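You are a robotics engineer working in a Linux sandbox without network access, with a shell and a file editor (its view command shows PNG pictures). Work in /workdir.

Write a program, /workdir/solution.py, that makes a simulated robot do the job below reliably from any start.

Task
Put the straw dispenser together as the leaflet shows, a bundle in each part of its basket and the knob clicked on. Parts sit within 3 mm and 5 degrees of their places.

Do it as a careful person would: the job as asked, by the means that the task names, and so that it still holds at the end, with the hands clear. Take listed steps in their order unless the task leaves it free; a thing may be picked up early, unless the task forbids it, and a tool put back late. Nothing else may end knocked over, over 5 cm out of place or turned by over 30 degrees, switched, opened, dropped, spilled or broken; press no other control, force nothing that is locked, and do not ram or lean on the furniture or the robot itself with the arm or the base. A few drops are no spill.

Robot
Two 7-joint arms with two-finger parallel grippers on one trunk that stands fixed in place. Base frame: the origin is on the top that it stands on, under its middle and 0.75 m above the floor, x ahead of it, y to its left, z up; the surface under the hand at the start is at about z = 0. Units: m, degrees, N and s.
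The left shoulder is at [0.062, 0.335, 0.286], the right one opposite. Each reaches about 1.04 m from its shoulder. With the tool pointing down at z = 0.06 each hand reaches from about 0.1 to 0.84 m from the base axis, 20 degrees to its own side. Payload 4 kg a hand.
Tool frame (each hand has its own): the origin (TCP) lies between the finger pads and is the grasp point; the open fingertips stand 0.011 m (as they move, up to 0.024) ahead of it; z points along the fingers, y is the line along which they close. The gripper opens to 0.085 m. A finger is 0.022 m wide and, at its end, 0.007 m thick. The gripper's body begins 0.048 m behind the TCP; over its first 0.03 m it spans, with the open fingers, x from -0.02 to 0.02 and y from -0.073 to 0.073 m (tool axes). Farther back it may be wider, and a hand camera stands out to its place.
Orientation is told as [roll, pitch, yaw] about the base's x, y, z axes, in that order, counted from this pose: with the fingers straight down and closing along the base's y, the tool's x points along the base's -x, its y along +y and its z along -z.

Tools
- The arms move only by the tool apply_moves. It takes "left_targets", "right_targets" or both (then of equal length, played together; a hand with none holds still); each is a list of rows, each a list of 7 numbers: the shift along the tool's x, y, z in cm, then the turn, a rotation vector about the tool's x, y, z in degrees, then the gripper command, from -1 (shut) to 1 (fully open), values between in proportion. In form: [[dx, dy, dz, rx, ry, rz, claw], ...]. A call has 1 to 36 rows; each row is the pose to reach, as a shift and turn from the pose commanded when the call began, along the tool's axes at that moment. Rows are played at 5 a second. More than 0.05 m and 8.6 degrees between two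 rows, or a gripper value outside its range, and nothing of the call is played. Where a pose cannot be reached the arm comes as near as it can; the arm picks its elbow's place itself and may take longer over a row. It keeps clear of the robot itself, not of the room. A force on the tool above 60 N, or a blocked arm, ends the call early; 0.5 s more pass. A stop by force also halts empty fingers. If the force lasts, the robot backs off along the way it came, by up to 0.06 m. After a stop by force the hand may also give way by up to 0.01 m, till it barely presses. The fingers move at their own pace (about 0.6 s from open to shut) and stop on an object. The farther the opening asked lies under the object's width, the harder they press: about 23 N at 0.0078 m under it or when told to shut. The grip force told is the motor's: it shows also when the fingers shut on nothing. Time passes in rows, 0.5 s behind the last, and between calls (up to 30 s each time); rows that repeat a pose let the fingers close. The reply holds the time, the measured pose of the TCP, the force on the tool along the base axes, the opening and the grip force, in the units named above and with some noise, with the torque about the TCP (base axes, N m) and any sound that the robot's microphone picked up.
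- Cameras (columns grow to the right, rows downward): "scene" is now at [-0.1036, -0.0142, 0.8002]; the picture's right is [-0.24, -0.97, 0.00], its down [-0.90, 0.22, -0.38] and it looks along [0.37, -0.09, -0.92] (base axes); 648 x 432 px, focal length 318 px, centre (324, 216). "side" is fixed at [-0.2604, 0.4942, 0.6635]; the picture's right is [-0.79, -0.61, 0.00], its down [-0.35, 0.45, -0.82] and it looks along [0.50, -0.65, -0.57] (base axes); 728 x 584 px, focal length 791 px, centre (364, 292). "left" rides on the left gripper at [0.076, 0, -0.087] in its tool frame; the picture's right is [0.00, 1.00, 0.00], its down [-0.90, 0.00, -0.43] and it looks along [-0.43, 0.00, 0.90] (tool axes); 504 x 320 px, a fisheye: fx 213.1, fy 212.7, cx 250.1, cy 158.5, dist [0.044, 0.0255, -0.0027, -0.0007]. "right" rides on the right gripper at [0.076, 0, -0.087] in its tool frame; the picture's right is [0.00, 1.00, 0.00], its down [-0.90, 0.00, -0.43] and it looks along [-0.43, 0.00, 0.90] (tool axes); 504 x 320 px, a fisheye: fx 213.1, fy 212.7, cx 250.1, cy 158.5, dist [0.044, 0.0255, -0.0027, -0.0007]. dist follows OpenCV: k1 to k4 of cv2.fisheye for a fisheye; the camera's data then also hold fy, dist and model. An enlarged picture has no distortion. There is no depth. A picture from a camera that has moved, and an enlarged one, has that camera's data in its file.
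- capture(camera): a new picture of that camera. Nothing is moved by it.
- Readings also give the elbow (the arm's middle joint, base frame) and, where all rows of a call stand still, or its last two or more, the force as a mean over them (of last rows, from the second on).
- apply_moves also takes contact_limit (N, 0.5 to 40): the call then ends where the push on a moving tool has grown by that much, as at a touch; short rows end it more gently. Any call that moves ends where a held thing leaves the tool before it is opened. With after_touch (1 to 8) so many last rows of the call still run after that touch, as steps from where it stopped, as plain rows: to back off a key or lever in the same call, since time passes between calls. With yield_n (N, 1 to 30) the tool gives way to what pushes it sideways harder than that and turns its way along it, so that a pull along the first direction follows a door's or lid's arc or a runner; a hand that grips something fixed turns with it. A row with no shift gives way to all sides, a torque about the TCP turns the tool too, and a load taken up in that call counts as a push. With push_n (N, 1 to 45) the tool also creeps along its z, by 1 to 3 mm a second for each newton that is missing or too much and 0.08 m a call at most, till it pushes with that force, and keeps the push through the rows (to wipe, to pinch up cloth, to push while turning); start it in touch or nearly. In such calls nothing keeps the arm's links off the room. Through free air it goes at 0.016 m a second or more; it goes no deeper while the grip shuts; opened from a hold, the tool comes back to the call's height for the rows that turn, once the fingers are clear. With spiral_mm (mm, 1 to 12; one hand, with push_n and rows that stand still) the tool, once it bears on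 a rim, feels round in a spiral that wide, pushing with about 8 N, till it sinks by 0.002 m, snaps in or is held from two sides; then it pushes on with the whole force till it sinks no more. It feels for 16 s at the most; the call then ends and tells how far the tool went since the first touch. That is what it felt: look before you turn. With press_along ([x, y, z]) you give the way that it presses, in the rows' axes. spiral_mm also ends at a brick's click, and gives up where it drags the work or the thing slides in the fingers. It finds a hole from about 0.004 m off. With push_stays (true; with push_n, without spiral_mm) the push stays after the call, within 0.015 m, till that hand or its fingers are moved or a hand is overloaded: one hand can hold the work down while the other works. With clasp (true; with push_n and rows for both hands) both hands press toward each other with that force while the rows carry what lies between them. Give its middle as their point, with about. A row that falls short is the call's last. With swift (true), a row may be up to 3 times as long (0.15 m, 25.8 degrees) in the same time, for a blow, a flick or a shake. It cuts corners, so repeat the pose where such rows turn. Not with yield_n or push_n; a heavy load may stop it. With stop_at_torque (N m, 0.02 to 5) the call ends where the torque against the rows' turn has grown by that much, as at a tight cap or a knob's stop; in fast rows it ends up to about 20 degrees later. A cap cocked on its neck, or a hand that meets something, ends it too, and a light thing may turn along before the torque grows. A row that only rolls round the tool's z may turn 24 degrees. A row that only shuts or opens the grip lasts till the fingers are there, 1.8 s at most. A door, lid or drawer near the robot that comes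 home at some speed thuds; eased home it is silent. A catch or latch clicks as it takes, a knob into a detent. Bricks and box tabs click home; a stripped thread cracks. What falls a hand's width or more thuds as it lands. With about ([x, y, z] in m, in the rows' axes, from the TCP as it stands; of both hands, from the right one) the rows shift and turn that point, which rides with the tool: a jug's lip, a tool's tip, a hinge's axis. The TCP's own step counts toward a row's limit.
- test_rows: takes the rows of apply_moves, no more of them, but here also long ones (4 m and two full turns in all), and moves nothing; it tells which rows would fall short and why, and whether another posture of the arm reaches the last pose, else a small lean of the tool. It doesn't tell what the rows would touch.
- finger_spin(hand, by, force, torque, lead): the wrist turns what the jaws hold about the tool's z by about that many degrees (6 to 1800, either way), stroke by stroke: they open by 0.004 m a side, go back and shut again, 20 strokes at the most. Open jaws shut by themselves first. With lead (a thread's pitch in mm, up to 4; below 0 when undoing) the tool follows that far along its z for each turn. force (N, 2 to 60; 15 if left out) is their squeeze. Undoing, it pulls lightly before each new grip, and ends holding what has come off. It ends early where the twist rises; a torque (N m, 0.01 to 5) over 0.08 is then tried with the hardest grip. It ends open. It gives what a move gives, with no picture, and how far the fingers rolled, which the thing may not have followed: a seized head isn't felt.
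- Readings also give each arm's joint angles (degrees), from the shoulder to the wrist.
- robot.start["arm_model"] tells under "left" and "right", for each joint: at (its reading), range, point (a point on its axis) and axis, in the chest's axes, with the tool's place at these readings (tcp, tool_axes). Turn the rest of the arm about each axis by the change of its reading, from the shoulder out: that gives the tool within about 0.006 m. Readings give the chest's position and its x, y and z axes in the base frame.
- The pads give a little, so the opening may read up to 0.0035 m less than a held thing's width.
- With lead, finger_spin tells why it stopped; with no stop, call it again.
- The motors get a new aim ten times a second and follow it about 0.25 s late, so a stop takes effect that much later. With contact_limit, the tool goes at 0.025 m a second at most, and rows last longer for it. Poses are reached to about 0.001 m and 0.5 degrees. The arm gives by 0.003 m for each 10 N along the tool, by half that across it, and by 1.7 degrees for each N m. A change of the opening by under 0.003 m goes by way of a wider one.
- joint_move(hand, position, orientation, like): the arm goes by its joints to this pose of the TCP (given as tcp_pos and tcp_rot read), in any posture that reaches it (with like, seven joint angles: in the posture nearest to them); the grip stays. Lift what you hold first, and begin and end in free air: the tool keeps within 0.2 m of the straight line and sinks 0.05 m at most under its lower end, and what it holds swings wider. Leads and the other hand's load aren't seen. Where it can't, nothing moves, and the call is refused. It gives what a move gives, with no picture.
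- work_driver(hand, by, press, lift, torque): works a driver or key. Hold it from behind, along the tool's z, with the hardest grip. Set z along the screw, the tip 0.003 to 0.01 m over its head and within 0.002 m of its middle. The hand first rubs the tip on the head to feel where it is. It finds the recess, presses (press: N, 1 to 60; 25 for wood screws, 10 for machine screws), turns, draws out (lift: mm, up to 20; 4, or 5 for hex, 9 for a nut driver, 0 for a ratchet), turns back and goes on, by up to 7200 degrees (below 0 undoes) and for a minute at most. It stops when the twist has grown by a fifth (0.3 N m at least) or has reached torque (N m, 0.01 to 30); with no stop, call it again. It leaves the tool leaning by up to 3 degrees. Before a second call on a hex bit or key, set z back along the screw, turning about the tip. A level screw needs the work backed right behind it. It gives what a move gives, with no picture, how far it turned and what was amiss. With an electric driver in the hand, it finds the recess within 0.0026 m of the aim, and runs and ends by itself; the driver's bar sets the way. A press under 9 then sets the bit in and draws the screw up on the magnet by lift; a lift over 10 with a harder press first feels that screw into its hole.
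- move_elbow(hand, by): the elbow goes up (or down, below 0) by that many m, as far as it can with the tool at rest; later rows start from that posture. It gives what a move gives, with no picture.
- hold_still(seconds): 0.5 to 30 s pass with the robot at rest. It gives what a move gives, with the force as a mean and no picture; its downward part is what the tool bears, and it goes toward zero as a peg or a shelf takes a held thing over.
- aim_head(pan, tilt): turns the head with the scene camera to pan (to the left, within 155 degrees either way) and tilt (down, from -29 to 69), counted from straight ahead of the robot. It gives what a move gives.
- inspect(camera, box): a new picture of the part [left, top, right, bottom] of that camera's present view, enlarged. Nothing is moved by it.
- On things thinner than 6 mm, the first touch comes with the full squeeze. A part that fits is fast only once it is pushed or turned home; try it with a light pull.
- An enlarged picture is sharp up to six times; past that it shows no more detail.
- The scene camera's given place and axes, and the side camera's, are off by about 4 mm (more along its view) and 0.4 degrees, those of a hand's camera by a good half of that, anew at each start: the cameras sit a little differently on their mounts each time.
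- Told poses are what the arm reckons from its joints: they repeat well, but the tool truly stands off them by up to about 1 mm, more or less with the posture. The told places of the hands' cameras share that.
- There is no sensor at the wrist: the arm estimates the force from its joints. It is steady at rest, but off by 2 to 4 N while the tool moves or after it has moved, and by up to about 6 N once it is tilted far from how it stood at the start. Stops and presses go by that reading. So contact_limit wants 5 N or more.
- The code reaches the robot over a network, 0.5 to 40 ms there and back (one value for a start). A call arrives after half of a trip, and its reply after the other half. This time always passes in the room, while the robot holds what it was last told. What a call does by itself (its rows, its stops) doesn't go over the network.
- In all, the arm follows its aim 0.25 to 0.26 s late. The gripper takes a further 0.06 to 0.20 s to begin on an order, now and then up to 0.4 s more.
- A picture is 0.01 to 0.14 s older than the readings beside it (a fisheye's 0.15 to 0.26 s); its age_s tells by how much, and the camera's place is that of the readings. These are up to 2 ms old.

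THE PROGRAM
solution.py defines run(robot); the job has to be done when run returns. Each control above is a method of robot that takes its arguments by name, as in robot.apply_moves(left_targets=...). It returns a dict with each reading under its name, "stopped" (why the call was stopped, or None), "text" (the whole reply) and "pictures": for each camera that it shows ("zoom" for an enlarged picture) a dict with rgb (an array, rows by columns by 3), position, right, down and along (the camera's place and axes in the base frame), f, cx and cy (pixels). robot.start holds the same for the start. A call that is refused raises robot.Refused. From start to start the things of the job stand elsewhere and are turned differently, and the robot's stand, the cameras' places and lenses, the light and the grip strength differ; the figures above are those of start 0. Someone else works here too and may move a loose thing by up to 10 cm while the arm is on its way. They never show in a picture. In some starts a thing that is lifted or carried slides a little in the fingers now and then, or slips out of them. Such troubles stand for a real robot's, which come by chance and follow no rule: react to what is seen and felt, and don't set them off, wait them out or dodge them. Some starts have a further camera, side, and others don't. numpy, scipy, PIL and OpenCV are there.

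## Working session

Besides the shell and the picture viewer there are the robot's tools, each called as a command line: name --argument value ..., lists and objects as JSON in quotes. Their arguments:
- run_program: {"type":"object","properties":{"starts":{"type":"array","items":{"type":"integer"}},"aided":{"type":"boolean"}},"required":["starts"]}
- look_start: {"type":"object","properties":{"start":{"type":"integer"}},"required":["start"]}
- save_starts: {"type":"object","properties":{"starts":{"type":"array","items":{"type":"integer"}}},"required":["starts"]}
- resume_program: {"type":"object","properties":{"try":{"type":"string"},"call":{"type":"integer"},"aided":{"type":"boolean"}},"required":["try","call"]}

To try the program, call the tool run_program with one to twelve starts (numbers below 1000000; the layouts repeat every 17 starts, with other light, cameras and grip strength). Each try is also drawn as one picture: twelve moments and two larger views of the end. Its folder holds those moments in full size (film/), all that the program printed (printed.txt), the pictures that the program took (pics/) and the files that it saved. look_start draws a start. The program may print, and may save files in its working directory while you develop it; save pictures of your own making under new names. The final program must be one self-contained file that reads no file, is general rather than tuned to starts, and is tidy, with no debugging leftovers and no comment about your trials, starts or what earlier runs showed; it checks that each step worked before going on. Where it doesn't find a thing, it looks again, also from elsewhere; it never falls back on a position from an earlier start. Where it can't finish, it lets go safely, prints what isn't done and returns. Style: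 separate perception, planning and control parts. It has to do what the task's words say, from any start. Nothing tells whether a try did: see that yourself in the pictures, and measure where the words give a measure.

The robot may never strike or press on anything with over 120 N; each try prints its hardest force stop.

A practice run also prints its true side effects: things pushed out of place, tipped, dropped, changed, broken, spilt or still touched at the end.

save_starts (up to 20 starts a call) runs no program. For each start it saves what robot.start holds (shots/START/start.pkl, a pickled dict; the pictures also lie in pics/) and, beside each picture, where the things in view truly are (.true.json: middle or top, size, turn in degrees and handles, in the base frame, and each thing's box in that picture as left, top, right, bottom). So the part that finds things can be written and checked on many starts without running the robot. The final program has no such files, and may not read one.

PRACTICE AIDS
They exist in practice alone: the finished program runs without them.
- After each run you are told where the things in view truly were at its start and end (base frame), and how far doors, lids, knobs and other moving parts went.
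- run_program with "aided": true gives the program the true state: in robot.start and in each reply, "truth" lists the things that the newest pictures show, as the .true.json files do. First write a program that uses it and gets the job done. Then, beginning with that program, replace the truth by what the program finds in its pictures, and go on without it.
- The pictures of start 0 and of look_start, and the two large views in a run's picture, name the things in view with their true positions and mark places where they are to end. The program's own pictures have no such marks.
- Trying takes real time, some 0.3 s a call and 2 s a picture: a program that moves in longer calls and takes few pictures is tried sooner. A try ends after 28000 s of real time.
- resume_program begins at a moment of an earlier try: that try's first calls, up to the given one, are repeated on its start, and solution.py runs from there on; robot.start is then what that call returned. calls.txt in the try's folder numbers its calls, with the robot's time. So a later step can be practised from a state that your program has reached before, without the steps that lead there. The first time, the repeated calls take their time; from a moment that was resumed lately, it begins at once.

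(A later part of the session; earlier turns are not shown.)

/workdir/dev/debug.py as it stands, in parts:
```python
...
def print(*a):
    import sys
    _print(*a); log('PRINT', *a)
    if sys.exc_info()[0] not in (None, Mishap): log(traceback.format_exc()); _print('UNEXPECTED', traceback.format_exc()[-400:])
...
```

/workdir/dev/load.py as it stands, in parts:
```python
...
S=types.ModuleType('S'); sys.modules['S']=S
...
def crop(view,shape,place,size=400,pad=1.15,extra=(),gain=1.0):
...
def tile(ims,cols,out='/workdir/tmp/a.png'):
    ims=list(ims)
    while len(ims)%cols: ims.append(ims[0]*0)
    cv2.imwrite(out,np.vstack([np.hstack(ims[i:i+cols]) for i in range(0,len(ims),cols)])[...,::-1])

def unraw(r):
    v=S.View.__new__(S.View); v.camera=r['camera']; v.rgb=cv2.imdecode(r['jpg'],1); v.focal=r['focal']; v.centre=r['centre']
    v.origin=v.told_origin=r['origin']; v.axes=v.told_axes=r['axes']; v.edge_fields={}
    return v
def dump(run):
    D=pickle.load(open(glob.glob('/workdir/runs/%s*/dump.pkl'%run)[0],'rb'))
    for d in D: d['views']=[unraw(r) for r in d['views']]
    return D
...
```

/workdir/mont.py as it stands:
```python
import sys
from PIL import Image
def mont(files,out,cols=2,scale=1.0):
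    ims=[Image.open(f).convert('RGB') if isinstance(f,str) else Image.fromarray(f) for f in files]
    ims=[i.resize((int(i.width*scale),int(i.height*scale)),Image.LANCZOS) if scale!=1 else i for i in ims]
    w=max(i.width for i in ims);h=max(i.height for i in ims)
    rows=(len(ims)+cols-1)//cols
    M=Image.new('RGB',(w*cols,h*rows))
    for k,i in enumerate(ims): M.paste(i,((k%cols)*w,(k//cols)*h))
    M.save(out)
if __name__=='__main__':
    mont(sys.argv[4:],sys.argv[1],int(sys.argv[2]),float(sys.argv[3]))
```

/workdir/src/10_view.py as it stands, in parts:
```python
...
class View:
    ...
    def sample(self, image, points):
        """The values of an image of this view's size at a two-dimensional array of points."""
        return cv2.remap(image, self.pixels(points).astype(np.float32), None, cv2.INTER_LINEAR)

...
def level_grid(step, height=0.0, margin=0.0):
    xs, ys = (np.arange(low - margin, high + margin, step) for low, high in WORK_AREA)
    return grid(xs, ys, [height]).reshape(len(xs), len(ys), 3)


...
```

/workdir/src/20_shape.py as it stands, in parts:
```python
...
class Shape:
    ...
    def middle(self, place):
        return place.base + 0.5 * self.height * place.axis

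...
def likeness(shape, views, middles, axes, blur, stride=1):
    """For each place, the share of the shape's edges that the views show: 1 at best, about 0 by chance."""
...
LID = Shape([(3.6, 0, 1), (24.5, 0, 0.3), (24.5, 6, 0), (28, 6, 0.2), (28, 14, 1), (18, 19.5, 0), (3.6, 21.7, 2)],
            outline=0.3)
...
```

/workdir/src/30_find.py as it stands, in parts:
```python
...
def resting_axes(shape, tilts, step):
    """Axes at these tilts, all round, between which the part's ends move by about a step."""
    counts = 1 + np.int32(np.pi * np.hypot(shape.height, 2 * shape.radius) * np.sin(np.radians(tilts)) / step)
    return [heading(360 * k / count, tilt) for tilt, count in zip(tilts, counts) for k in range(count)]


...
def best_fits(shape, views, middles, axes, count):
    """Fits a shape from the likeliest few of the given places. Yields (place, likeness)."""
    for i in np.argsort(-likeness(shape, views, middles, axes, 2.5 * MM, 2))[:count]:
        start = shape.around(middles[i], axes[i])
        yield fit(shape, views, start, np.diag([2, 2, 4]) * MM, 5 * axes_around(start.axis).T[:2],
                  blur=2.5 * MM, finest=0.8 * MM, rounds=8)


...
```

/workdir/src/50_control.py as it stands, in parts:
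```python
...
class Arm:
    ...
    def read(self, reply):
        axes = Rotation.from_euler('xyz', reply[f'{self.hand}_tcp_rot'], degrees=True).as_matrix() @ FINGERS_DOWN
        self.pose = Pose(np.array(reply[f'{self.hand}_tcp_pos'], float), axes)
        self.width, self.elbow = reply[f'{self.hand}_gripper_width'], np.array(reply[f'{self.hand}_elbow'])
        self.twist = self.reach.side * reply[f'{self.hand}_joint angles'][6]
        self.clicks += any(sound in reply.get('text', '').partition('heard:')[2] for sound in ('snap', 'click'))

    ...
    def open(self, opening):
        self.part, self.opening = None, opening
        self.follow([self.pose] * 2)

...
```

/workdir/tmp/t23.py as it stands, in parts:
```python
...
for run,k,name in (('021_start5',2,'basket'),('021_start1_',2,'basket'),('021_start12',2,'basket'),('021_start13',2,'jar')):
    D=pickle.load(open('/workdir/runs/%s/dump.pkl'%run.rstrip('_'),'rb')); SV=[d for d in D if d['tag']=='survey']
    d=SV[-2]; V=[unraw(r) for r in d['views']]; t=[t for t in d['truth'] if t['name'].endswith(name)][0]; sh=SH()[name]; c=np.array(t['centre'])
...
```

run_program --starts '[52,56,63,64,60,67,55,61]' --aided true

```text
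start 52: the program ran to its end; ended at 1452 s after 897 calls; force stops 0; side effects: none; picture: runs/023_start52/film.png
truly, at the start (base frame, m): dispenser foot middle [0.302, -0.241, 0.011], turned 129.0 degrees; clear straw jar middle [0.245, 0.013, 0.067], turned -99.0 degrees; lift basket middle [0.238, -0.107, 0.076], turned 49.0 degrees; straw bundle middle [0.358, 0.165, 0.059], turned -90.0 degrees; straw bundle middle [0.358, 0.113, 0.059], turned -90.0 degrees; straw bundle middle [0.358, 0.061, 0.059], turned -90.0 degrees; domed lid middle [0.108, 0.146, 0.011], turned -166.0 degrees; lift knob middle [0.447, 0.155, 0.012], turned -149.0 degrees; salt shaker middle [0.57, -0.4, 0.044], turned -90.0 degrees; standing paper napkin middle [0.349, -0.44, 0.09], its own corners [[0.348, -0.408, 0.04], [0.353, -0.472, 0.04], [0.355, -0.482, 0.138], [0.342, -0.398, 0.138]], 8% lying open; straw dispenser leaflet middle [0.521, -0.13, 0.133], turned -91.0 degrees; pepper shaker middle [0.58, -0.47, 0.044], turned -90.0 degrees; full napkin box middle [0.35, -0.44, 0.035], turned -82.0 degrees; straw board middle [0.31, 0.065, 0.02], turned -90.0 degrees; boxed napkin stack middle [0.35, -0.44, 0.022]; full napkin box base middle [0.35, -0.44, 0.007], turned -82.0 degrees
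truly, at the end (base frame, m): dispenser foot middle [0.302, -0.241, 0.011], turned 129.0 degrees; clear straw jar middle [0.303, -0.241, 0.067], turned -176.0 degrees; lift basket middle [0.303, -0.24, 0.088], turned 49.0 degrees; straw bundle middle [0.307, -0.228, 0.066], turned -178.0 degrees; straw bundle middle [0.313, -0.248, 0.066], turned -20.0 degrees; straw bundle middle [0.291, -0.245, 0.066], turned -46.0 degrees; domed lid middle [0.303, -0.241, 0.131], turned 158.0 degrees; lift knob middle [0.303, -0.24, 0.164], turned 175.0 degrees; standing paper napkin middle [0.349, -0.44, 0.09], its own corners [[0.348, -0.408, 0.04], [0.353, -0.472, 0.04], [0.355, -0.482, 0.138], [0.342, -0.398, 0.138]], 8% lying open; napkin wrapper middle [0.288, 0.538, 0.019]; napkin stack middle [0.285, 0.546, 0.017]; full napkin box middle [0.35, -0.44, 0.035], turned -82.0 degrees; boxed napkin stack middle [0.35, -0.44, 0.022]; open paper napkin middle [0.34, -0.68, 0.001], its own corners [[0.243, -0.568, 0.0], [0.228, -0.777, 0.0], [0.437, -0.792, 0.0], [0.452, -0.583, 0.0]], 100% lying open; full napkin box base middle [0.35, -0.44, 0.007], turned -82.0 degrees; spray bottle trigger middle [0.602, -0.795, 0.225], turned to -0.0 degrees (shut 0.0, open 20.0)
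truly, parts that move: spray bottle trigger turns from 0 (shut) to 20 (open) degrees: -0 at the start, -0 to -0 on the way, -0 at the end
jar: the jar slipped out of the fingers.
basket: the basket slipped out of the fingers.
bundle 1: the bundle 1 slipped out of the fingers.
bundle 2: the bundle 2 slipped out of the fingers.
bundle 2: it has been moved.
lid: the lid slipped out of the fingers.
lid: the fingers closed to 0 mm, which is not its width.
lid: the lid slipped out of the fingers.
knob: the knob slipped out of the fingers.
The dispenser is together.

start 56: the program ran to its end; ended at 1530 s after 941 calls; force stops 0; side effects: none; picture: runs/023_start56/film.png
truly, at the start (base frame, m): dispenser foot middle [0.261, -0.241, 0.011], turned -179.0 degrees; clear straw jar middle [0.229, 0.353, 0.059], turned -127.0 degrees; lift basket middle [0.301, -0.101, 0.076], turned -170.0 degrees; straw bundle middle [0.308, 0.215, 0.059], turned -90.0 degrees; straw bundle middle [0.308, 0.163, 0.059], turned -90.0 degrees; straw bundle middle [0.308, 0.111, 0.059], turned -90.0 degrees; domed lid middle [0.404, 0.249, 0.011], turned 104.0 degrees; lift knob middle [0.179, -0.053, 0.012], turned -82.0 degrees; straw dispenser leaflet middle [0.491, -0.044, 0.133], turned -91.0 degrees; salt shaker middle [0.52, -0.35, 0.044], turned -90.0 degrees; standing paper napkin middle [0.299, -0.39, 0.09], its own corners [[0.298, -0.358, 0.04], [0.303, -0.422, 0.04], [0.305, -0.432, 0.138], [0.292, -0.348, 0.138]], 8% lying open; straw board middle [0.26, 0.115, 0.02], turned -90.0 degrees; pepper shaker middle [0.53, -0.42, 0.044], turned -90.0 degrees; napkin box middle [0.555, 0.288, 0.03], turned -124.0 degrees; full napkin box middle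 [0.3, -0.39, 0.035], turned -82.0 degrees; boxed napkin stack middle [0.3, -0.39, 0.022]
truly, at the end (base frame, m): dispenser foot middle [0.261, -0.241, 0.011], turned -179.0 degrees; clear straw jar middle [0.261, -0.241, 0.067], turned -173.0 degrees; lift basket middle [0.262, -0.241, 0.088], turned 90.0 degrees; straw bundle middle [0.254, -0.23, 0.066], turned 75.0 degrees; straw bundle middle [0.256, -0.254, 0.066], turned -14.0 degrees; straw bundle middle [0.274, -0.242, 0.066], turned -83.0 degrees; domed lid middle [0.261, -0.242, 0.131], turned 56.0 degrees; lift knob middle [0.262, -0.241, 0.164], turned 162.0 degrees; standing paper napkin middle [0.299, -0.39, 0.09], its own corners [[0.298, -0.358, 0.04], [0.303, -0.422, 0.04], [0.305, -0.432, 0.138], [0.292, -0.348, 0.138]], 8% lying open; spray bottle trigger middle [0.552, -0.745, 0.225], turned to -0.0 degrees (shut 0.0, open 20.0); napkin wrapper middle [0.238, 0.588, 0.019]; napkin stack middle [0.235, 0.596, 0.017]; open paper napkin middle [0.29, -0.63, 0.001], its own corners [[0.193, -0.518, 0.0], [0.178, -0.727, 0.0], [0.387, -0.742, 0.0], [0.402, -0.533, 0.0]], 100% lying open; full napkin box middle [0.3, -0.39, 0.035], turned -82.0 degrees; boxed napkin stack middle [0.3, -0.39, 0.022]; napkin box base middle [0.428, 0.383, 0.007], turned -118.0 degrees
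truly, parts that move: spray bottle trigger turns from 0 (shut) to 20 (open) degrees: -0 at the start, -0 to -0 on the way, -0 at the end
jar: the jar slipped out of the fingers.
basket: the basket slipped out of the fingers.
basket: the basket slipped out of the fingers.
bundle 1: the bundle 1 slipped out of the fingers.
bundle 1: the bundle 1 slipped out of the fingers.
bundle 2: the bundle 2 slipped out of the fingers.
lid: the lid slipped out of the fingers.
knob: the knob slipped out of the fingers.
The dispenser is together.

start 63: the program ran to its end; ended at 1508 s after 935 calls; force stops 0; side effects: none; picture: runs/023_start63/film.png
truly, at the start (base frame, m): dispenser foot middle [0.207, -0.071, 0.011], turned 176.0 degrees; clear straw jar middle [0.334, -0.091, 0.059], turned -25.0 degrees; lift basket middle [0.071, 0.086, 0.076], turned -128.0 degrees; straw bundle middle [0.376, 0.262, 0.059], turned -93.0 degrees; straw bundle middle [0.374, 0.21, 0.059], turned -93.0 degrees; straw bundle middle [0.371, 0.158, 0.059], turned -93.0 degrees; domed lid middle [0.373, 0.042, 0.019], turned 6.0 degrees; lift knob middle [0.205, 0.058, 0.013], turned 26.0 degrees; napkin box base middle [0.489, 0.404, 0.007], turned -98.0 degrees; straw dispenser leaflet middle [0.541, 0.033, 0.133], turned -88.0 degrees; standing paper napkin middle [0.349, -0.34, 0.09], its own corners [[0.348, -0.308, 0.04], [0.353, -0.372, 0.04], [0.355, -0.382, 0.138], [0.342, -0.298, 0.138]], 8% lying open; straw board middle [0.324, 0.164, 0.02], turned -93.0 degrees; napkin box middle [0.641, 0.358, 0.03], turned -105.0 degrees; salt shaker middle [0.57, -0.3, 0.044], turned -90.0 degrees; full napkin box middle [0.35, -0.34, 0.035], turned -82.0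 degrees; boxed napkin stack middle [0.35, -0.34, 0.022]
truly, at the end (base frame, m): dispenser foot middle [0.207, -0.072, 0.011], turned 176.0 degrees; clear straw jar middle [0.208, -0.071, 0.067], turned -47.0 degrees; lift basket middle [0.207, -0.072, 0.088], turned -175.0 degrees; straw bundle middle [0.197, -0.078, 0.066], turned -175.0 degrees; straw bundle middle [0.22, -0.077, 0.066], turned -111.0 degrees; straw bundle middle [0.207, -0.059, 0.066], turned 48.0 degrees; domed lid middle [0.207, -0.072, 0.131], turned 14.0 degrees; lift knob middle [0.207, -0.072, 0.164], turned -169.0 degrees; standing paper napkin middle [0.349, -0.34, 0.09], its own corners [[0.348, -0.308, 0.04], [0.353, -0.372, 0.04], [0.355, -0.382, 0.138], [0.342, -0.298, 0.138]], 8% lying open; napkin wrapper middle [0.288, 0.638, 0.019]; napkin stack middle [0.285, 0.646, 0.017]; open paper napkin middle [0.34, -0.58, 0.001], its own corners [[0.243, -0.468, 0.0], [0.228, -0.677, 0.0], [0.437, -0.692, 0.0], [0.452, -0.483, 0.0]], 100% lying open; spray bottle trigger middle [0.602, -0.695, 0.225], turned to -0.0 degrees (shut 0.0, open 20.0); full napkin box middle [0.35, -0.34, 0.035], turned -82.0 degrees
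truly, parts that move: spray bottle trigger turns from 0 (shut) to 20 (open) degrees: -0 at the start, -0 to -0 on the way, -0 at the end
jar: the jar slipped out of the fingers.
jar: the jar slipped out of the fingers.
jar: it is not where it was seen.
basket: the basket slipped out of the fingers.
basket: the basket slipped out of the fingers.
bundle 2: the bundle 2 slipped out of the fingers.
bundle 2: the bundle 2 slipped out of the fingers.
lid: the lid slipped out of the fingers.
knob: the knob slipped out of the fingers.
The dispenser is together.

start 64: the program ran to its end; ended at 1395 s after 860 calls; force stops 0; side effects: none; picture: runs/023_start64/film.png
truly, at the start (base frame, m): dispenser foot middle [0.376, -0.207, 0.011], turned 179.0 degrees; clear straw jar middle [0.199, -0.111, 0.059], turned 101.0 degrees; lift basket middle [0.171, 0.084, 0.076], turned -165.0 degrees; straw bundle middle [0.358, 0.265, 0.059], turned -90.0 degrees; straw bundle middle [0.358, 0.213, 0.059], turned -90.0 degrees; straw bundle middle [0.358, 0.161, 0.059], turned -90.0 degrees; domed lid middle [0.242, 0.197, 0.019], turned -130.0 degrees; lift knob middle [0.231, 0.293, 0.02], turned 125.0 degrees; standing paper napkin middle [0.349, -0.34, 0.09], its own corners [[0.348, -0.308, 0.04], [0.353, -0.372, 0.04], [0.355, -0.382, 0.138], [0.342, -0.298, 0.138]], 8% lying open; straw dispenser leaflet middle [0.572, 0.028, 0.133], turned -95.0 degrees; straw board middle [0.31, 0.165, 0.02], turned -90.0 degrees; full napkin box middle [0.35, -0.34, 0.035], turned -82.0 degrees; salt shaker middle [0.57, -0.3, 0.044], turned -90.0 degrees; boxed napkin stack middle [0.35, -0.34, 0.022]; full napkin box base middle [0.35, -0.34, 0.007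], turned -82.0 degrees; pepper shaker middle [0.58, -0.37, 0.044], turned -90.0 degrees
truly, at the end (base frame, m): dispenser foot middle [0.376, -0.207, 0.011], turned 179.0 degrees; clear straw jar middle [0.376, -0.207, 0.067], turned 37.0 degrees; lift basket middle [0.376, -0.206, 0.088], turned 136.0 degrees; straw bundle middle [0.385, -0.197, 0.066], turned -134.0 degrees; straw bundle middle [0.364, -0.203, 0.066], turned -90.0 degrees; straw bundle middle [0.378, -0.218, 0.066], turned 30.0 degrees; domed lid middle [0.375, -0.207, 0.131], turned -163.0 degrees; lift knob middle [0.376, -0.206, 0.164], turned -57.0 degrees; standing paper napkin middle [0.349, -0.34, 0.09], its own corners [[0.348, -0.308, 0.04], [0.353, -0.372, 0.04], [0.355, -0.382, 0.138], [0.342, -0.298, 0.138]], 8% lying open; napkin wrapper middle [0.288, 0.638, 0.019]; open paper napkin middle [0.34, -0.58, 0.001], its own corners [[0.243, -0.468, 0.0], [0.228, -0.677, 0.0], [0.437, -0.692, 0.0], [0.452, -0.483, 0.0]], 100% lying open; napkin stack middle [0.285, 0.646, 0.017]; spray bottle trigger middle [0.603, -0.694, 0.225], turned to -0.0 degrees (shut 0.0, open 20.0); full napkin box middle [0.35, -0.34, 0.035], turned -82.0 degrees; napkin box base middle [0.459, 0.397, 0.007], turned -96.0 degrees
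truly, parts that move: spray bottle trigger turns from 0 (shut) to 20 (open) degrees: -0 at the start, -0 to -0 on the way, -0 at the end
jar: the jar slipped out of the fingers.
jar: the jar slipped out of the fingers.
basket: the basket slipped out of the fingers.
bundle 2: the bundle 2 slipped out of the fingers.
bundle 2: the bundle 2 slipped out of the fingers.
lid: the fingers closed to 0 mm, which is not its width.
lid: the lid slipped out of the fingers.
knob: the knob slipped out of the fingers.
The dispenser is together.

start 60: the program ran to its end; ended at 1094 s after 688 calls; force stops 0; side effects: none; picture: runs/023_start60/film.png
truly, at the start (base frame, m): dispenser foot middle [0.308, -0.122, 0.011], turned 92.0 degrees; clear straw jar middle [0.282, 0.242, 0.067], turned 44.0 degrees; lift basket middle [0.337, 0.353, 0.076], turned -109.0 degrees; straw bundle middle [0.358, 0.265, 0.059], turned -90.0 degrees; straw bundle middle [0.358, 0.213, 0.059], turned -90.0 degrees; straw bundle middle [0.358, 0.161, 0.059], turned -90.0 degrees; domed lid middle [0.356, -0.019, 0.011], turned -2.0 degrees; lift knob middle [0.214, -0.121, 0.012], turned 157.0 degrees; straw dispenser leaflet middle [0.532, 0.029, 0.133], turned -86.0 degrees; napkin box base middle [0.498, 0.389, 0.007], turned -97.0 degrees; straw board middle [0.31, 0.165, 0.02], turned -90.0 degrees; standing paper napkin middle [0.349, -0.34, 0.09], its own corners [[0.348, -0.308, 0.04], [0.353, -0.372, 0.04], [0.355, -0.382, 0.138], [0.342, -0.298, 0.138]], 8% lying open; napkin box middle [0.651, 0.346, 0.03], turned -103.0 degrees; salt shaker middle [0.57, -0.3, 0.044], turned -90.0 degrees; full napkin box middle [0.35, -0.34, 0.035], turned -82.0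 degrees; boxed napkin stack middle [0.35, -0.34, 0.022]
truly, at the end (base frame, m): dispenser foot middle [0.308, -0.122, 0.011], turned 92.0 degrees; clear straw jar middle [0.307, -0.122, 0.067], turned 5.0 degrees; lift basket middle [0.307, -0.123, 0.088], turned -34.0 degrees; straw bundle middle [0.303, -0.112, 0.066], turned -50.0 degrees; straw bundle middle [0.301, -0.134, 0.066], turned -105.0 degrees; straw bundle middle [0.318, -0.124, 0.066], turned -40.0 degrees; domed lid middle [0.307, -0.123, 0.131], turned 10.0 degrees; lift knob middle [0.307, -0.123, 0.164], turned -32.0 degrees; standing paper napkin middle [0.349, -0.34, 0.09], its own corners [[0.348, -0.308, 0.04], [0.353, -0.372, 0.04], [0.355, -0.382, 0.138], [0.342, -0.298, 0.138]], 8% lying open; napkin wrapper middle [0.288, 0.638, 0.019]; open paper napkin middle [0.34, -0.58, 0.001], its own corners [[0.243, -0.468, 0.0], [0.228, -0.677, 0.0], [0.437, -0.692, 0.0], [0.452, -0.483, 0.0]], 100% lying open; napkin stack middle [0.285, 0.646, 0.017]; spray bottle trigger middle [0.602, -0.695, 0.225], turned to -0.0 degrees (shut 0.0, open 20.0); full napkin box middle [0.35, -0.34, 0.035], turned -82.0 degrees
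truly, parts that move: spray bottle trigger turns from 0 (shut) to 20 (open) degrees: -0 at the start, -0 to -0 on the way, -0 at the end
jar: the jar slipped out of the fingers.
basket: the basket slipped out of the fingers.
bundle 2: the bundle 2 slipped out of the fingers.
lid: the lid slipped out of the fingers.
knob: the knob slipped out of the fingers.
The dispenser is together.

start 67: the program ran to its end; ended at 1516 s after 868 calls; force stops 0; side effects: none; picture: runs/023_start67/film.png
truly, at the start (base frame, m): dispenser foot middle [0.235, -0.086, 0.011], turned 36.0 degrees; clear straw jar middle [0.111, 0.036, 0.059], turned 8.0 degrees; lift basket middle [0.128, 0.219, 0.076], turned -63.0 degrees; straw bundle middle [0.358, 0.265, 0.059], turned -90.0 degrees; straw bundle middle [0.358, 0.213, 0.059], turned -90.0 degrees; straw bundle middle [0.358, 0.161, 0.059], turned -90.0 degrees; domed lid middle [0.389, -0.075, 0.011], turned -34.0 degrees; lift knob middle [0.193, 0.293, 0.012], turned 134.0 degrees; straw dispenser leaflet middle [0.551, -0.01, 0.133], turned -89.0 degrees; standing paper napkin middle [0.349, -0.34, 0.09], its own corners [[0.348, -0.308, 0.04], [0.353, -0.372, 0.04], [0.355, -0.382, 0.138], [0.342, -0.298, 0.138]], 8% lying open; salt shaker middle [0.57, -0.3, 0.044], turned -90.0 degrees; full napkin box middle [0.35, -0.34, 0.035], turned -82.0 degrees; boxed napkin stack middle [0.35, -0.34, 0.022]; full napkin box base middle [0.35, -0.34, 0.007], turned -82.0 degrees; straw board middle [0.31, 0.165, 0.02], turned -90.0 degrees; pepper shaker middle [0.58, -0.37, 0.044], turned -90.0 degrees
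truly, at the end (base frame, m): dispenser foot middle [0.235, -0.086, 0.011], turned 36.0 degrees; clear straw jar middle [0.235, -0.086, 0.067], turned 111.0 degrees; lift basket middle [0.235, -0.086, 0.088], turned -49.0 degrees; straw bundle middle [0.224, -0.094, 0.066], turned -135.0 degrees; straw bundle middle [0.247, -0.091, 0.066], turned -85.0 degrees; straw bundle middle [0.234, -0.073, 0.066], turned -55.0 degrees; domed lid middle [0.346, -0.11, 0.028], turned -134.0 degrees; lift knob middle [0.193, 0.293, 0.012], turned 134.0 degrees; standing paper napkin middle [0.349, -0.34, 0.09], its own corners [[0.348, -0.308, 0.04], [0.353, -0.372, 0.04], [0.355, -0.382, 0.138], [0.342, -0.298, 0.138]], 8% lying open; napkin wrapper middle [0.288, 0.638, 0.019]; napkin stack middle [0.285, 0.646, 0.017]; open paper napkin middle [0.34, -0.58, 0.001], its own corners [[0.243, -0.468, 0.0], [0.228, -0.677, 0.0], [0.437, -0.692, 0.0], [0.452, -0.483, 0.0]], 100% lying open; spray bottle trigger middle [0.602, -0.695, 0.225], turned to -0.0 degrees (shut 0.0, open 20.0); napkin box base middle [0.437, 0.385, 0.007], turned -97.0 degrees; full napkin box middle [0.35, -0.34, 0.035], turned -82.0 degrees
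truly, parts that move: spray bottle trigger turns from 0 (shut) to 20 (open) degrees: -0 at the start, -0 to -0 on the way, -0 at the end
jar: the jar slipped out of the fingers.
basket: the basket slipped out of the fingers.
bundle 2: the bundle 2 slipped out of the fingers.
lid: the lid slipped out of the fingers.
lid: it is not where it was seen.
lid: it is not where it was seen.
lid: it is not where it was seen.
lid: it has been moved.
lid: it is not where it was seen.
lid: it is not where it was seen.
lid: no hand can take it where it is.
lid: the fingers did not come down on it.
lid: it is not where it was seen.
Not done: lid, knob.

start 55: the program ran to its end; ended at 1114 s after 715 calls; force stops 0; side effects: none; picture: runs/023_start55/film.png
truly, at the start (base frame, m): dispenser foot middle [0.276, -0.185, 0.011], turned 168.0 degrees; clear straw jar middle [0.39, -0.113, 0.059], turned 91.0 degrees; lift basket middle [0.296, 0.126, 0.084], turned -146.0 degrees; straw bundle middle [0.357, 0.242, 0.059], turned -90.0 degrees; straw bundle middle [0.358, 0.19, 0.059], turned -90.0 degrees; straw bundle middle [0.358, 0.138, 0.059], turned -90.0 degrees; domed lid middle [0.164, 0.317, 0.011], turned -169.0 degrees; lift knob middle [0.225, 0.217, 0.02], turned 28.0 degrees; straw dispenser leaflet middle [0.55, 0.0, 0.133], turned -90.0 degrees; napkin box base middle [0.503, 0.34, 0.007], turned -94.0 degrees; standing paper napkin middle [0.349, -0.34, 0.09], its own corners [[0.348, -0.308, 0.04], [0.353, -0.372, 0.04], [0.355, -0.382, 0.138], [0.342, -0.298, 0.138]], 8% lying open; napkin box middle [0.658, 0.304, 0.03], turned -101.0 degrees; salt shaker middle [0.57, -0.3, 0.044], turned -90.0 degrees; full napkin box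 middle [0.35, -0.34, 0.035], turned -82.0 degrees; boxed napkin stack middle [0.35, -0.34, 0.022]; straw board middle [0.31, 0.142, 0.02], turned -90.0 degrees
truly, at the end (base frame, m): dispenser foot middle [0.276, -0.185, 0.011], turned 168.0 degrees; clear straw jar middle [0.277, -0.185, 0.067], turned 41.0 degrees; lift basket middle [0.278, -0.186, 0.088], turned 145.0 degrees; straw bundle middle [0.284, -0.196, 0.066], turned -127.0 degrees; straw bundle middle [0.264, -0.184, 0.066], turned -75.0 degrees; straw bundle middle [0.284, -0.175, 0.066], turned -105.0 degrees; domed lid middle [0.278, -0.185, 0.131], turned -177.0 degrees; lift knob middle [0.278, -0.186, 0.164], turned -4.0 degrees; standing paper napkin middle [0.349, -0.34, 0.09], its own corners [[0.348, -0.308, 0.04], [0.353, -0.372, 0.04], [0.355, -0.382, 0.138], [0.342, -0.298, 0.138]], 8% lying open; napkin wrapper middle [0.288, 0.638, 0.019]; napkin stack middle [0.285, 0.646, 0.017]; open paper napkin middle [0.34, -0.58, 0.001], its own corners [[0.243, -0.468, 0.0], [0.228, -0.677, 0.0], [0.437, -0.692, 0.0], [0.452, -0.483, 0.0]], 100% lying open; spray bottle trigger middle [0.603, -0.694, 0.225], turned to -0.0 degrees (shut 0.0, open 20.0); full napkin box middle [0.35, -0.34, 0.035], turned -82.0 degrees
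truly, parts that move: spray bottle trigger turns from 0 (shut) to 20 (open) degrees: -0 at the start, -0 to -0 on the way, -0 at the end
jar: the jar slipped out of the fingers.
basket: the basket slipped out of the fingers.
bundle 2: the bundle 2 slipped out of the fingers.
lid: the lid slipped out of the fingers.
knob: the knob slipped out of the fingers.
The dispenser is together.

start 61: the program ran to its end; ended at 1171 s after 753 calls; force stops 0; side effects: none; picture: runs/023_start61/film.png
truly, at the start (base frame, m): dispenser foot middle [0.233, -0.095, 0.011], turned 150.0 degrees; clear straw jar middle [0.323, -0.221, 0.059], turned 17.0 degrees; lift basket middle [0.288, 0.046, 0.084], turned -79.0 degrees; straw bundle middle [0.358, 0.265, 0.059], turned -90.0 degrees; straw bundle middle [0.358, 0.213, 0.059], turned -90.0 degrees; straw bundle middle [0.358, 0.161, 0.059], turned -90.0 degrees; domed lid middle [0.352, -0.041, 0.011], turned -171.0 degrees; lift knob middle [0.325, 0.342, 0.012], turned 159.0 degrees; straw dispenser leaflet middle [0.521, -0.029, 0.133], turned -91.0 degrees; standing paper napkin middle [0.349, -0.34, 0.09], its own corners [[0.348, -0.308, 0.04], [0.353, -0.372, 0.04], [0.355, -0.382, 0.138], [0.342, -0.298, 0.138]], 8% lying open; napkin box middle [0.61, 0.358, 0.03], turned -110.0 degrees; salt shaker middle [0.57, -0.3, 0.044], turned -90.0 degrees; straw board middle [0.31, 0.165, 0.02], turned -90.0 degrees; full napkin box middle [0.35, -0.34, 0.035], turned -82.0 degrees; boxed napkin stack middle [0.35, -0.34, 0.022]; napkin box base middle [0.463, 0.418, 0.007], turned -103.0 degrees
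truly, at the end (base frame, m): dispenser foot middle [0.233, -0.095, 0.011], turned 150.0 degrees; clear straw jar middle [0.233, -0.096, 0.067], turned 163.0 degrees; lift basket middle [0.232, -0.096, 0.088], turned -78.0 degrees; straw bundle middle [0.236, -0.083, 0.066], turned -105.0 degrees; straw bundle middle [0.24, -0.106, 0.066], turned -33.0 degrees; straw bundle middle [0.221, -0.098, 0.066], turned 26.0 degrees; domed lid middle [0.232, -0.096, 0.131], turned 165.0 degrees; lift knob middle [0.232, -0.096, 0.164], turned 165.0 degrees; standing paper napkin middle [0.349, -0.34, 0.09], its own corners [[0.348, -0.308, 0.04], [0.353, -0.372, 0.04], [0.355, -0.382, 0.138], [0.342, -0.298, 0.138]], 7% lying open; napkin wrapper middle [0.288, 0.638, 0.019]; open paper napkin middle [0.34, -0.58, 0.001], its own corners [[0.243, -0.468, 0.0], [0.228, -0.677, 0.0], [0.437, -0.692, 0.0], [0.452, -0.483, 0.0]], 100% lying open; napkin stack middle [0.285, 0.646, 0.017]; spray bottle trigger middle [0.602, -0.695, 0.225], turned to -0.0 degrees (shut 0.0, open 20.0); full napkin box middle [0.35, -0.34, 0.035], turned -82.0 degrees; napkin box base middle [0.463, 0.418, 0.007], turned -103.0 degrees
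truly, parts that move: spray bottle trigger turns from 0 (shut) to 20 (open) degrees: -0 at the start, -0 to -0 on the way, -0 at the end
jar: the jar slipped out of the fingers.
basket: the basket slipped out of the fingers.
bundle 1: the bundle 1 slipped out of the fingers.
bundle 2: the bundle 2 slipped out of the fingers.
lid: the lid slipped out of the fingers.
knob: the knob slipped out of the fingers.
The dispenser is together.
```

```bash
cd /workdir && n=$(grep -n "INJECTED" runs/023_start67/log.txt | tail -1 | cut -d: -f1); sed -n "$n,\$p" runs/023_start67/log.txt | grep -v "survey foot\|survey jar\|survey basket\|survey knob\|joint \|elbow by" | cut -c1-200; grep -l UNEXPECTED runs/023*/printed.txt; cat dev/load.py
```

```text
 832 513 180 1703 INJECTED drop at [335.1 -78.1 137.2]
 836 513 180 1706 PRINT lid: the lid slipped out of the fingers.
 878 543 191 1781 survey lid [532.9 210.7 50.0] tilt 92.0 (err [186.9 320.7 22.0] tilt 90) 0.42
 900 551 192 1809 pin lid [541.6 180.5 57.9] tilt 88.7 (err [195.6 290.5 29.9] tilt 90) 0.29 2
 900 551 192 1809 PRINT lid: it is not where it was seen.
 953 583 200 1890 stuck lid [236.0 -84.8 122.1] tilt 5.1 (err [-110.0 25.2 94.1] tilt 90) 0.34
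 953 583 201 1892 survey lid [520.2 -445.8 33.5] tilt 138.8 (err [174.2 -335.8 5.5] tilt 90) 0.45
 966 589 202 1909 pin lid [234.7 -84.4 122.2] tilt 3.1 (err [-111.3 25.6 94.2] tilt 90) 0.54 2
 966 589 202 1909 CHECK lid False
 974 596 203 1922 pin lid [533.8 -403.9 39.6] tilt 75.0 (err [187.8 -293.9 11.6] tilt 90) 0.25 2
 974 596 203 1922 PRINT lid: it is not where it was seen.
1011 621 213 1984 survey lid [488.2 -221.1 40.4] tilt 84.0 (err [142.2 -111.1 12.4] tilt 90) 0.38
1025 627 214 2000 pin lid [489.0 -219.9 35.9] tilt 100.9 (err [143.0 -109.9 7.9] tilt 90) 0.30 2
1025 627 214 2000 PRINT lid: it is not where it was seen.
1066 655 224 2064 survey lid [462.1 -62.9 22.6] tilt 55.4 (err [116.1 47.1 -5.4] tilt 90) 0.38
1079 661 224 2079 pin lid [460.6 -59.3 8.8] tilt 89.9 (err [114.6 50.7 -19.2] tilt 90) 0.40 2
1088 664 226 2092 plan lid left staged tilt 45 twist -154 slant 135 cost 1.54 to [194.1 -231.8 35.8]
1106 669 226 2113     apply l [404.8 -61.2 110.3] F [0.3, 0.2, 0.6] w 74.1 q [58, 42, -20, 112, 84, 56, -143] 
1109 670 226 2117     apply l [405.1 -59.7 66.3] F [-0.2, 0.8, -1.0] w 74.1 q [60, 48, -18, 113, 90, 56, -151] 
1112 674 226 2121 pick lid [447.9 -55.8 -0.9] tilt 89.9 (err [101.9 54.2 -28.9] tilt 90) 0.20 moved [-12.7 3.6 -12.6]
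1112 674 226 2121 PRINT lid: it has been moved.
1166 707 274 2252 survey lid [534.4 -456.4 24.4] tilt 55.0 (err [188.4 -346.4 -3.6] tilt 90) 0.44
1205 714 275 2297 pin lid [551.6 -454.5 16.7] tilt 66.1 (err [205.6 -344.5 -11.3] tilt 90) 0.33 2
1205 714 275 2297 PRINT lid: it is not where it was seen.
1239 739 313 2390 survey lid [502.9 -217.4 28.4] tilt 91.3 (err [156.9 -107.4 0.4] tilt 90) 0.42
1274 745 314 2430 pin lid [494.4 -214.6 21.7] tilt 90.1 (err [148.4 -104.6 -6.3] tilt 90) 0.31 2
1274 745 314 2430 PRINT lid: it is not where it was seen.
1309 770 314 2490 ELBOW off right [209.4 -75.8 -70.1] [0.285, -0.394, 0.6361]
1314 773 322 2505 survey lid [513.4 207.9 32.4] tilt 90.9 (err [167.4 317.9 4.4] tilt 90) 0.38
1331 780 323 2531 pin lid [546.9 190.7 26.2] tilt 95.0 (err [200.9 300.7 -1.8] tilt 90) 0.51 2
1331 780 324 2532 plan lid NONE
1331 780 324 2533 DRAGGED False lid [546.9 190.7 28.2] tilt 95.0 (err [200.9 300.7 0.2] tilt 90)
1331 780 324 2533 PRINT lid: no hand can take it where it is.
1385 813 376 2673 survey lid [452.8 -168.1 26.4] tilt 123.5 (err [106.8 -58.1 -1.6] tilt 90) 0.37
1433 821 377 2732 pin lid [467.6 -166.3 13.1] tilt 97.6 (err [121.6 -56.3 -14.9] tilt 90) 0.43 2
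1433 821 378 2733 plan lid NONE
1450 827 379 2761     apply l [469.7 -164.9 111.2] F [-0.4, -0.4, 1.4] w 0.0 q [38, 60, -34, 53, 30, 74, 84] 
1452 828 379 2765     apply l [470.2 -164.5 76.8] F [0.2, 0.6, 2.1] w 0.0 q [37, 62, -34, 56, 31, 70, 84] 
1455 829 379 2771     apply l [469.4 -165.3 64.1] F [-0.8, 0.3, 4.2] w 0.0 q [38, 63, -33, 56, 32, 69, 83] 
1455 829 379 2771 PRINT lid: the fingers did not come down on it.
1493 856 390 2848 survey lid [517.6 -226.5 34.8] tilt 90.7 (err [171.6 -116.5 6.8] tilt 90) 0.35
1509 862 391 2870 pin lid [551.5 -228.1 43.6] tilt 95.1 (err [205.5 -118.1 15.6] tilt 90) 0.23 2
1509 862 391 2870 PRINT lid: it is not where it was seen.
1516 864 391 2878 PRINT Not done: lid, knob.
1516 864 391 2878 END {'joint_move': (39, 280), 'apply_moves': (468, 1481), 'aim_head': (1, 1), 'hold_still': (14, 17), 'capture': (14, 19), 'inspect': (232, 316), 'move_elbow': (15, 40), 'test_rows':
import sys,glob,pickle,time,numpy as np
sys.path.insert(0,'/workdir')
from mont import mont
np.set_printoptions(precision=2,suppress=True,linewidth=170)
import types
S=types.ModuleType('S'); sys.modules['S']=S
exec(compile(''.join(open(f).read() for f in sorted(glob.glob('/workdir/src/*.py'))),'S','exec'),S.__dict__)
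def survey(o):
    V=[v for v in o['views'] if v['tag']=='survey']
    return [S.View('scene',S.stitch([v for v in V if v['cam']=='scene']))]+[S.View(v['cam'],v) for v in V if v['cam']!='scene']

import cv2
from scipy.spatial.transform import Rotation as Rot
SH=lambda:{'foot':S.FOOT,'jar':S.JAR,'basket':S.BASKET,'bundle':S.BUNDLE,'lid':S.LID,'knob':S.KNOB}
def draw(view,shape,place,col=(0,255,0),img=None,sc=1):
    img=cv2.resize(view.rgb,None,fx=sc,fy=sc,interpolation=cv2.INTER_CUBIC) if img is None else img
    P,_=shape.edges(view.origin,shape.middle(place)[None],place.axis[None])
    for u in view.pixels(P[0]): cv2.circle(img,tuple(np.int32(np.round(((u+0.5)*sc-0.5)*16))),14,col,-1,cv2.LINE_AA,4)
    return img
def crop(view,shape,place,size=400,pad=1.15,extra=(),gain=1.0):
    P,_=shape.edges(view.origin,shape.middle(place)[None],place.axis[None]); u=view.pixels(P[0])
    c=(u.min(0)+u.max(0))/2; h=np.ptp(u,axis=0).max()/2*pad; sc=size/2/h
    M=np.array([[sc,0,size/2-sc*c[0]],[0,sc,size/2-sc*c[1]]])
    img=cv2.warpAffine(np.uint8(np.clip(view.rgb*float(gain),0,255)),M,(size,size),flags=cv2.INTER_CUBIC)
    for sh,pl,col in [(shape,place,(0,255,0)),*extra]:
        P,_=sh.edges(view.origin,sh.middle(pl)[None],pl.axis[None])
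        for q in view.pixels(P[0])@M[:,:2].T+M[:,2]: cv2.circle(img,tuple(np.int32(np.round(q*16))),12,col,-1,cv2.LINE_AA,4)
    return img
def tile(ims,cols,out='/workdir/tmp/a.png'):
    ims=list(ims)
    while len(ims)%cols: ims.append(ims[0]*0)
    cv2.imwrite(out,np.vstack([np.hstack(ims[i:i+cols]) for i in range(0,len(ims),cols)])[...,::-1])

def unraw(r):
    v=S.View.__new__(S.View); v.camera=r['camera']; v.rgb=cv2.imdecode(r['jpg'],1); v.focal=r['focal']; v.centre=r['centre']
    v.origin=v.told_origin=r['origin']; v.axes=v.told_axes=r['axes']; v.edge_fields={}
    return v
def dump(run):
    D=pickle.load(open(glob.glob('/workdir/runs/%s*/dump.pkl'%run)[0],'rb'))
    for d in D: d['views']=[unraw(r) for r in d['views']]
    return D
def offline(run,k=0,start=0):
    """a Job whose room comes from survey k of a run (cached)"""
    import os
    job=S.Job(types.SimpleNamespace(start=pickle.load(open('/workdir/shots/%d/start.pkl'%start,'rb'))))
    f='/workdir/tmp/room_%s_%d.pkl'%(run,k)
    if not os.path.exists(f):
        V=[d for d in dump(run) if d['tag']=='survey'][k]['views']; job.take_stock(V)
        H=S.clutter_heights(V,S.partial(job.room.taken,margin=0.012))
        pickle.dump(dict(parts=[tuple(p.place) if p.place else None for p in job.parts],foot=tuple(job.room.foot),board=S.find_board(V),leaflet=S.find_leaflet(V),H=H),open(f,'wb'))
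    o=pickle.load(open(f,'rb')); job.room.furnish(o['board'],o['leaflet']); job.room.set_clutter(o['H']); job.room.foot=S.Place(*o['foot'])
    for p,q in zip(job.parts,o['parts']): p.place=S.Place(*q) if q else None
    job.H=o['H']; job.empty=[job.room.foot.base+0.013*S.heading(a) for a in (0,120,240)]
    return job
def plan_map(job,clouds=(),out='/workdir/tmp/a.png',sc=1000):
    """top view: x up, y left"""
    H=job.H; img=cv2.applyColorMap(np.uint8(np.clip(H/0.16,0,1)*255),cv2.COLORMAP_BONE); img=cv2.resize(img,None,fx=sc/100,fy=sc/100,interpolation=cv2.INTER_NEAREST)
    px=lambda p:(int((p[1]+0.485)*sc),int((p[0]+0.085)*sc))
    for s,p in job.room.solids():
        for q in s.skin(p,0.004): cv2.circle(img,px(q),1,(0,255,0),-1)
    for pts in clouds:
        for q in pts[np.argsort(-pts[:,2])]: cv2.circle(img,px(q),1,(0,int(np.clip(q[2]/0.16,0,1)*255),255),-1)
    cv2.imwrite(out,img[::-1,::-1])
```

View /workdir/runs/023_start67/film.png

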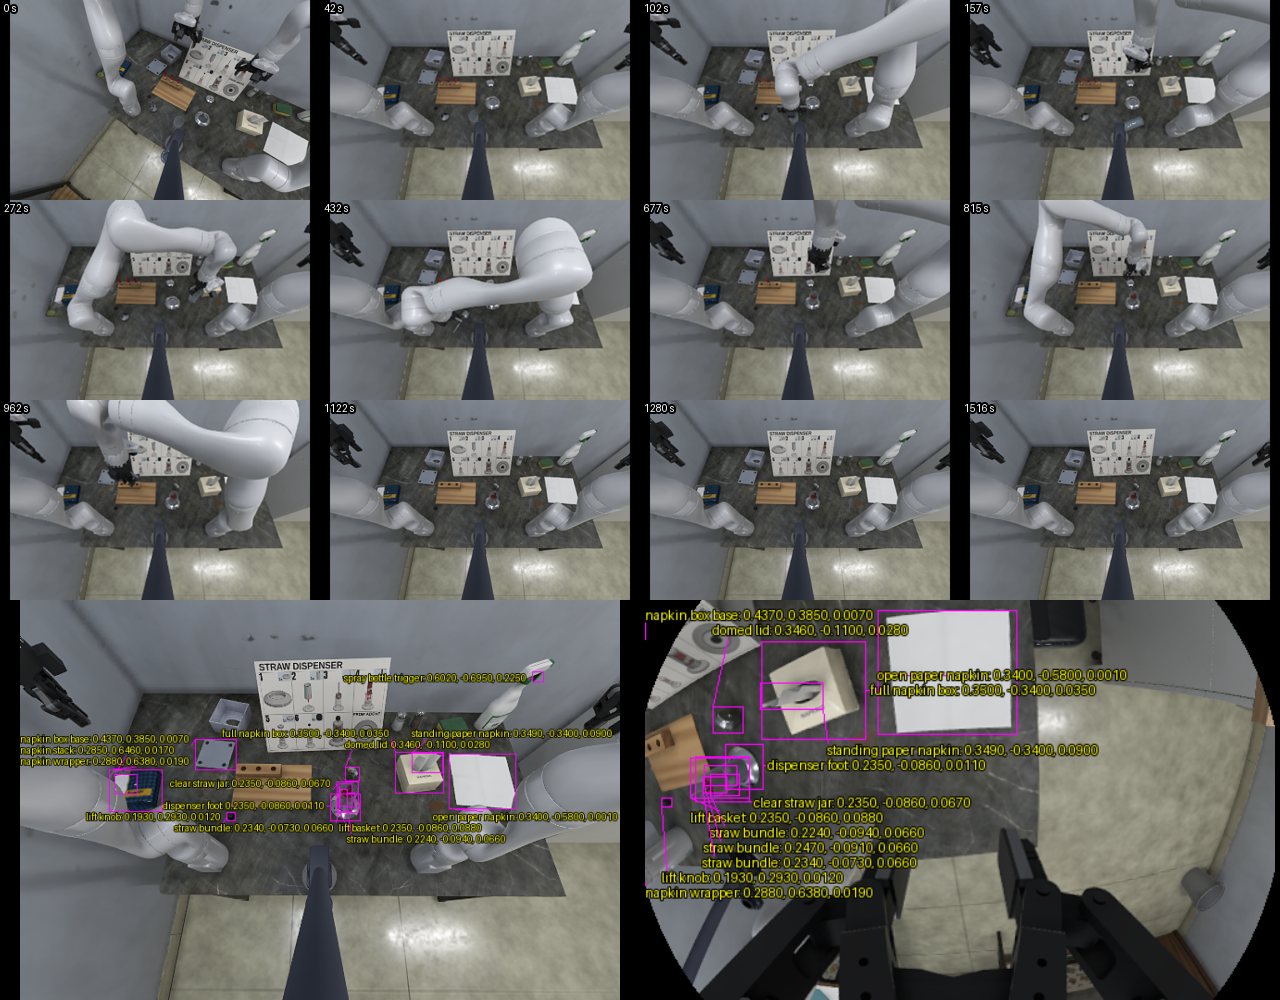

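```bash
cd /workdir && cat > tmp/t30.py <<'E'
exec(open('dev/load.py').read())
D=[d for d in dump('023_start67') if d['tag']=='survey'][-9:]
ims=[]
for k,d in enumerate(D[:4]):
    V=d['views']; t=[t for t in d['truth'] if t['name'].endswith('lid')]
    c=np.array([0.346,-0.110,0.028])
    if k==0: print(t)
    axes=np.array(S.resting_axes(S.LID,[90],0.003)); mids=np.tile(c,(len(axes),1))
    res=sorted(S.best_fits(S.LID,V,mids,axes,8),key=lambda e:-e[1])
    p,s=res[0]; print(k,len(V),S.LID.middle(p)*1000,p.axis,round(s,2),[round(float(S.likeness(S.LID,[v],S.LID.middle(p)[None],p.axis[None],0.0008)[0]),2) for v in V])
    if k<2: ims+=[crop(v,S.LID,p,200,1.4,gain=1.5) for v in V]
tile(ims,7)
E
python3 tmp/t30.py
```

```text
[{'name': 'domed lid', 'centre': [0.346, -0.11, 0.028], 'size': [0.056, 0.056, 0.022], 'yaw': -134.0, 'tilt': 90, 'foot_top_z': [-0.004, 0.06]}]
0 7 [ 345.08 -109.37   28.5 ] [-0.71  0.7  -0.03] 0.35 [0.35, 0.44, 0.39, 0.37, 0.34, 0.32, 0.27]
1 7 [ 347.11 -110.75   23.37] [-0.71  0.7  -0.02] 0.29 [0.34, 0.34, 0.31, 0.17, 0.4, 0.32, 0.14]
2 7 [ 345.66 -109.13   27.16] [-0.72  0.69 -0.01] 0.34 [0.35, 0.0, 0.0, 0.24, 0.34, 0.41, 0.34]
3 7 [ 345.34 -109.38   29.14] [-0.72  0.7  -0.03] 0.34 [0.26, 0.37, 0.38, 0.44, 0.28, 0.28, 0.38]
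```

View /workdir/tmp/a.png

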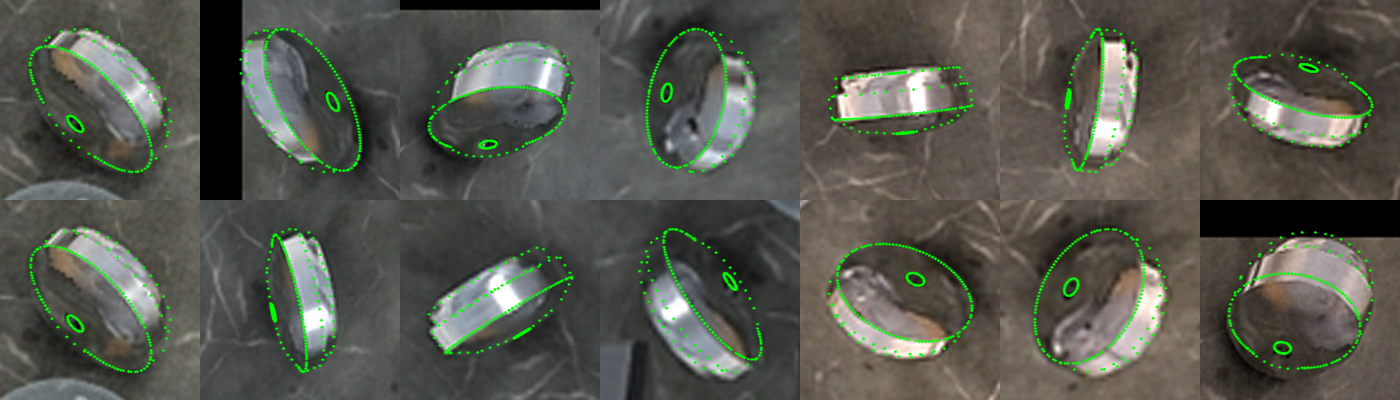

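```bash
cd /workdir && cat > tmp/t31.py <<'E'
exec(open('dev/load.py').read())
from scipy import ndimage
import re
def change(a,b):
    cells=S.level_grid(0.0015,0.012)
    A,B=(v.sample(cv2.GaussianBlur(np.log(v.rgb+np.float32(10)),(0,0),1.5),cells) for v in (a,b))
    d=A-B; d-=np.median(d,axis=(0,1))
    return cv2.GaussianBlur(np.abs(d).max(axis=2),(0,0),4)
ims=[]
for run in ['023_start67','023_start52','023_start56','023_start63','023_start64','023_start60','023_start55','023_start61']:
    P=pickle.load(open('runs/%s/dump.pkl'%run,'rb'))
    D=[d for d in P if d['tag']=='survey']; V=[unraw(d['views'][0]) for d in D]
    log=open('runs/%s/log.txt'%run).read().split('\n')
    out=[]
    for k,d in enumerate(D):
        if k==0: continue
        pr=[l for l in log if 'PRINT' in l and int(l.split()[1])<=d['call']]
        pr=[l for l in pr if int(l.split()[1])<d['call']][-1]; name=pr.split('PRINT ')[1].split(':')[0]
        if 'bundle' in name or 'slipped' not in pr: continue
        c=change(V[0],V[k]); t=[t for t in d['truth'] if t['name'].endswith(name)]
        if not t: continue
        i,j=np.int32((np.array(t[0]['centre'][:2])-[-0.08,-0.48])/0.0015)
        m=ndimage.maximum_filter(c,13)
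        out.append('%s t%d %.2f (med %.3f p90 %.3f)'%(name,t[0]['tilt'],m[min(i,len(m)-1),min(j,m.shape[1]-1)],np.median(m),np.percentile(m,90)))
        if run[-2:] in('67','52','63') and name in('jar','lid') and len(ims)<6:
            im=cv2.applyColorMap(np.uint8(np.clip(c/0.3,0,1)*255),cv2.COLORMAP_INFERNO)[...,::-1].copy(); cv2.circle(im,(int(j),int(i)),25,(0,255,0),1); ims.append(cv2.resize(im[::-1,::-1],None,fx=.7,fy=.7))
    print(run,'; '.join(out))
tile(ims,3)
E
python3 tmp/t31.py
```

```text
023_start67 jar t90 0.79 (med 0.022 p90 0.051); basket t90 0.27 (med 0.022 p90 0.078); lid t90 0.50 (med 0.022 p90 0.127)
023_start52 jar t90 0.72 (med 0.012 p90 0.038); basket t0 0.37 (med 0.013 p90 0.052); lid t0 0.84 (med 0.014 p90 0.133); lid t0 0.77 (med 0.014 p90 0.140); knob t0 1.02 (med 0.014 p90 0.155)
023_start56 jar t90 0.68 (med 0.014 p90 0.035); basket t90 0.34 (med 0.018 p90 0.180); basket t0 0.43 (med 0.016 p90 0.128); lid t0 1.00 (med 0.019 p90 0.173); knob t90 0.54 (med 0.020 p90 0.220)
023_start63 jar t0 0.12 (med 0.009 p90 0.120); jar t0 0.25 (med 0.010 p90 0.121); basket t0 0.11 (med 0.010 p90 0.122); basket t90 0.90 (med 0.012 p90 0.129); lid t0 0.66 (med 0.014 p90 0.161); knob t90 0.47 (med 0.015 p90 0.168)
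023_start64 jar t90 0.62 (med 0.013 p90 0.043); jar t0 0.34 (med 0.013 p90 0.045); basket t90 0.50 (med 0.013 p90 0.080); lid t0 0.90 (med 0.014 p90 0.189); knob t90 0.61 (med 0.014 p90 0.187)
023_start60 jar t0 0.46 (med 0.012 p90 0.027); basket t90 0.41 (med 0.014 p90 0.105); lid t0 0.40 (med 0.014 p90 0.111); knob t90 0.44 (med 0.014 p90 0.157)
023_start55 jar t102 0.45 (med 0.010 p90 0.027); basket t90 0.34 (med 0.010 p90 0.086); lid t0 0.45 (med 0.012 p90 0.178); knob t0 0.68 (med 0.013 p90 0.193)
023_start61 jar t90 0.72 (med 0.021 p90 0.041); basket t0 0.08 (med 0.022 p90 0.075); lid t0 0.93 (med 0.023 p90 0.161); knob t0 0.45 (med 0.023 p90 0.147)
```

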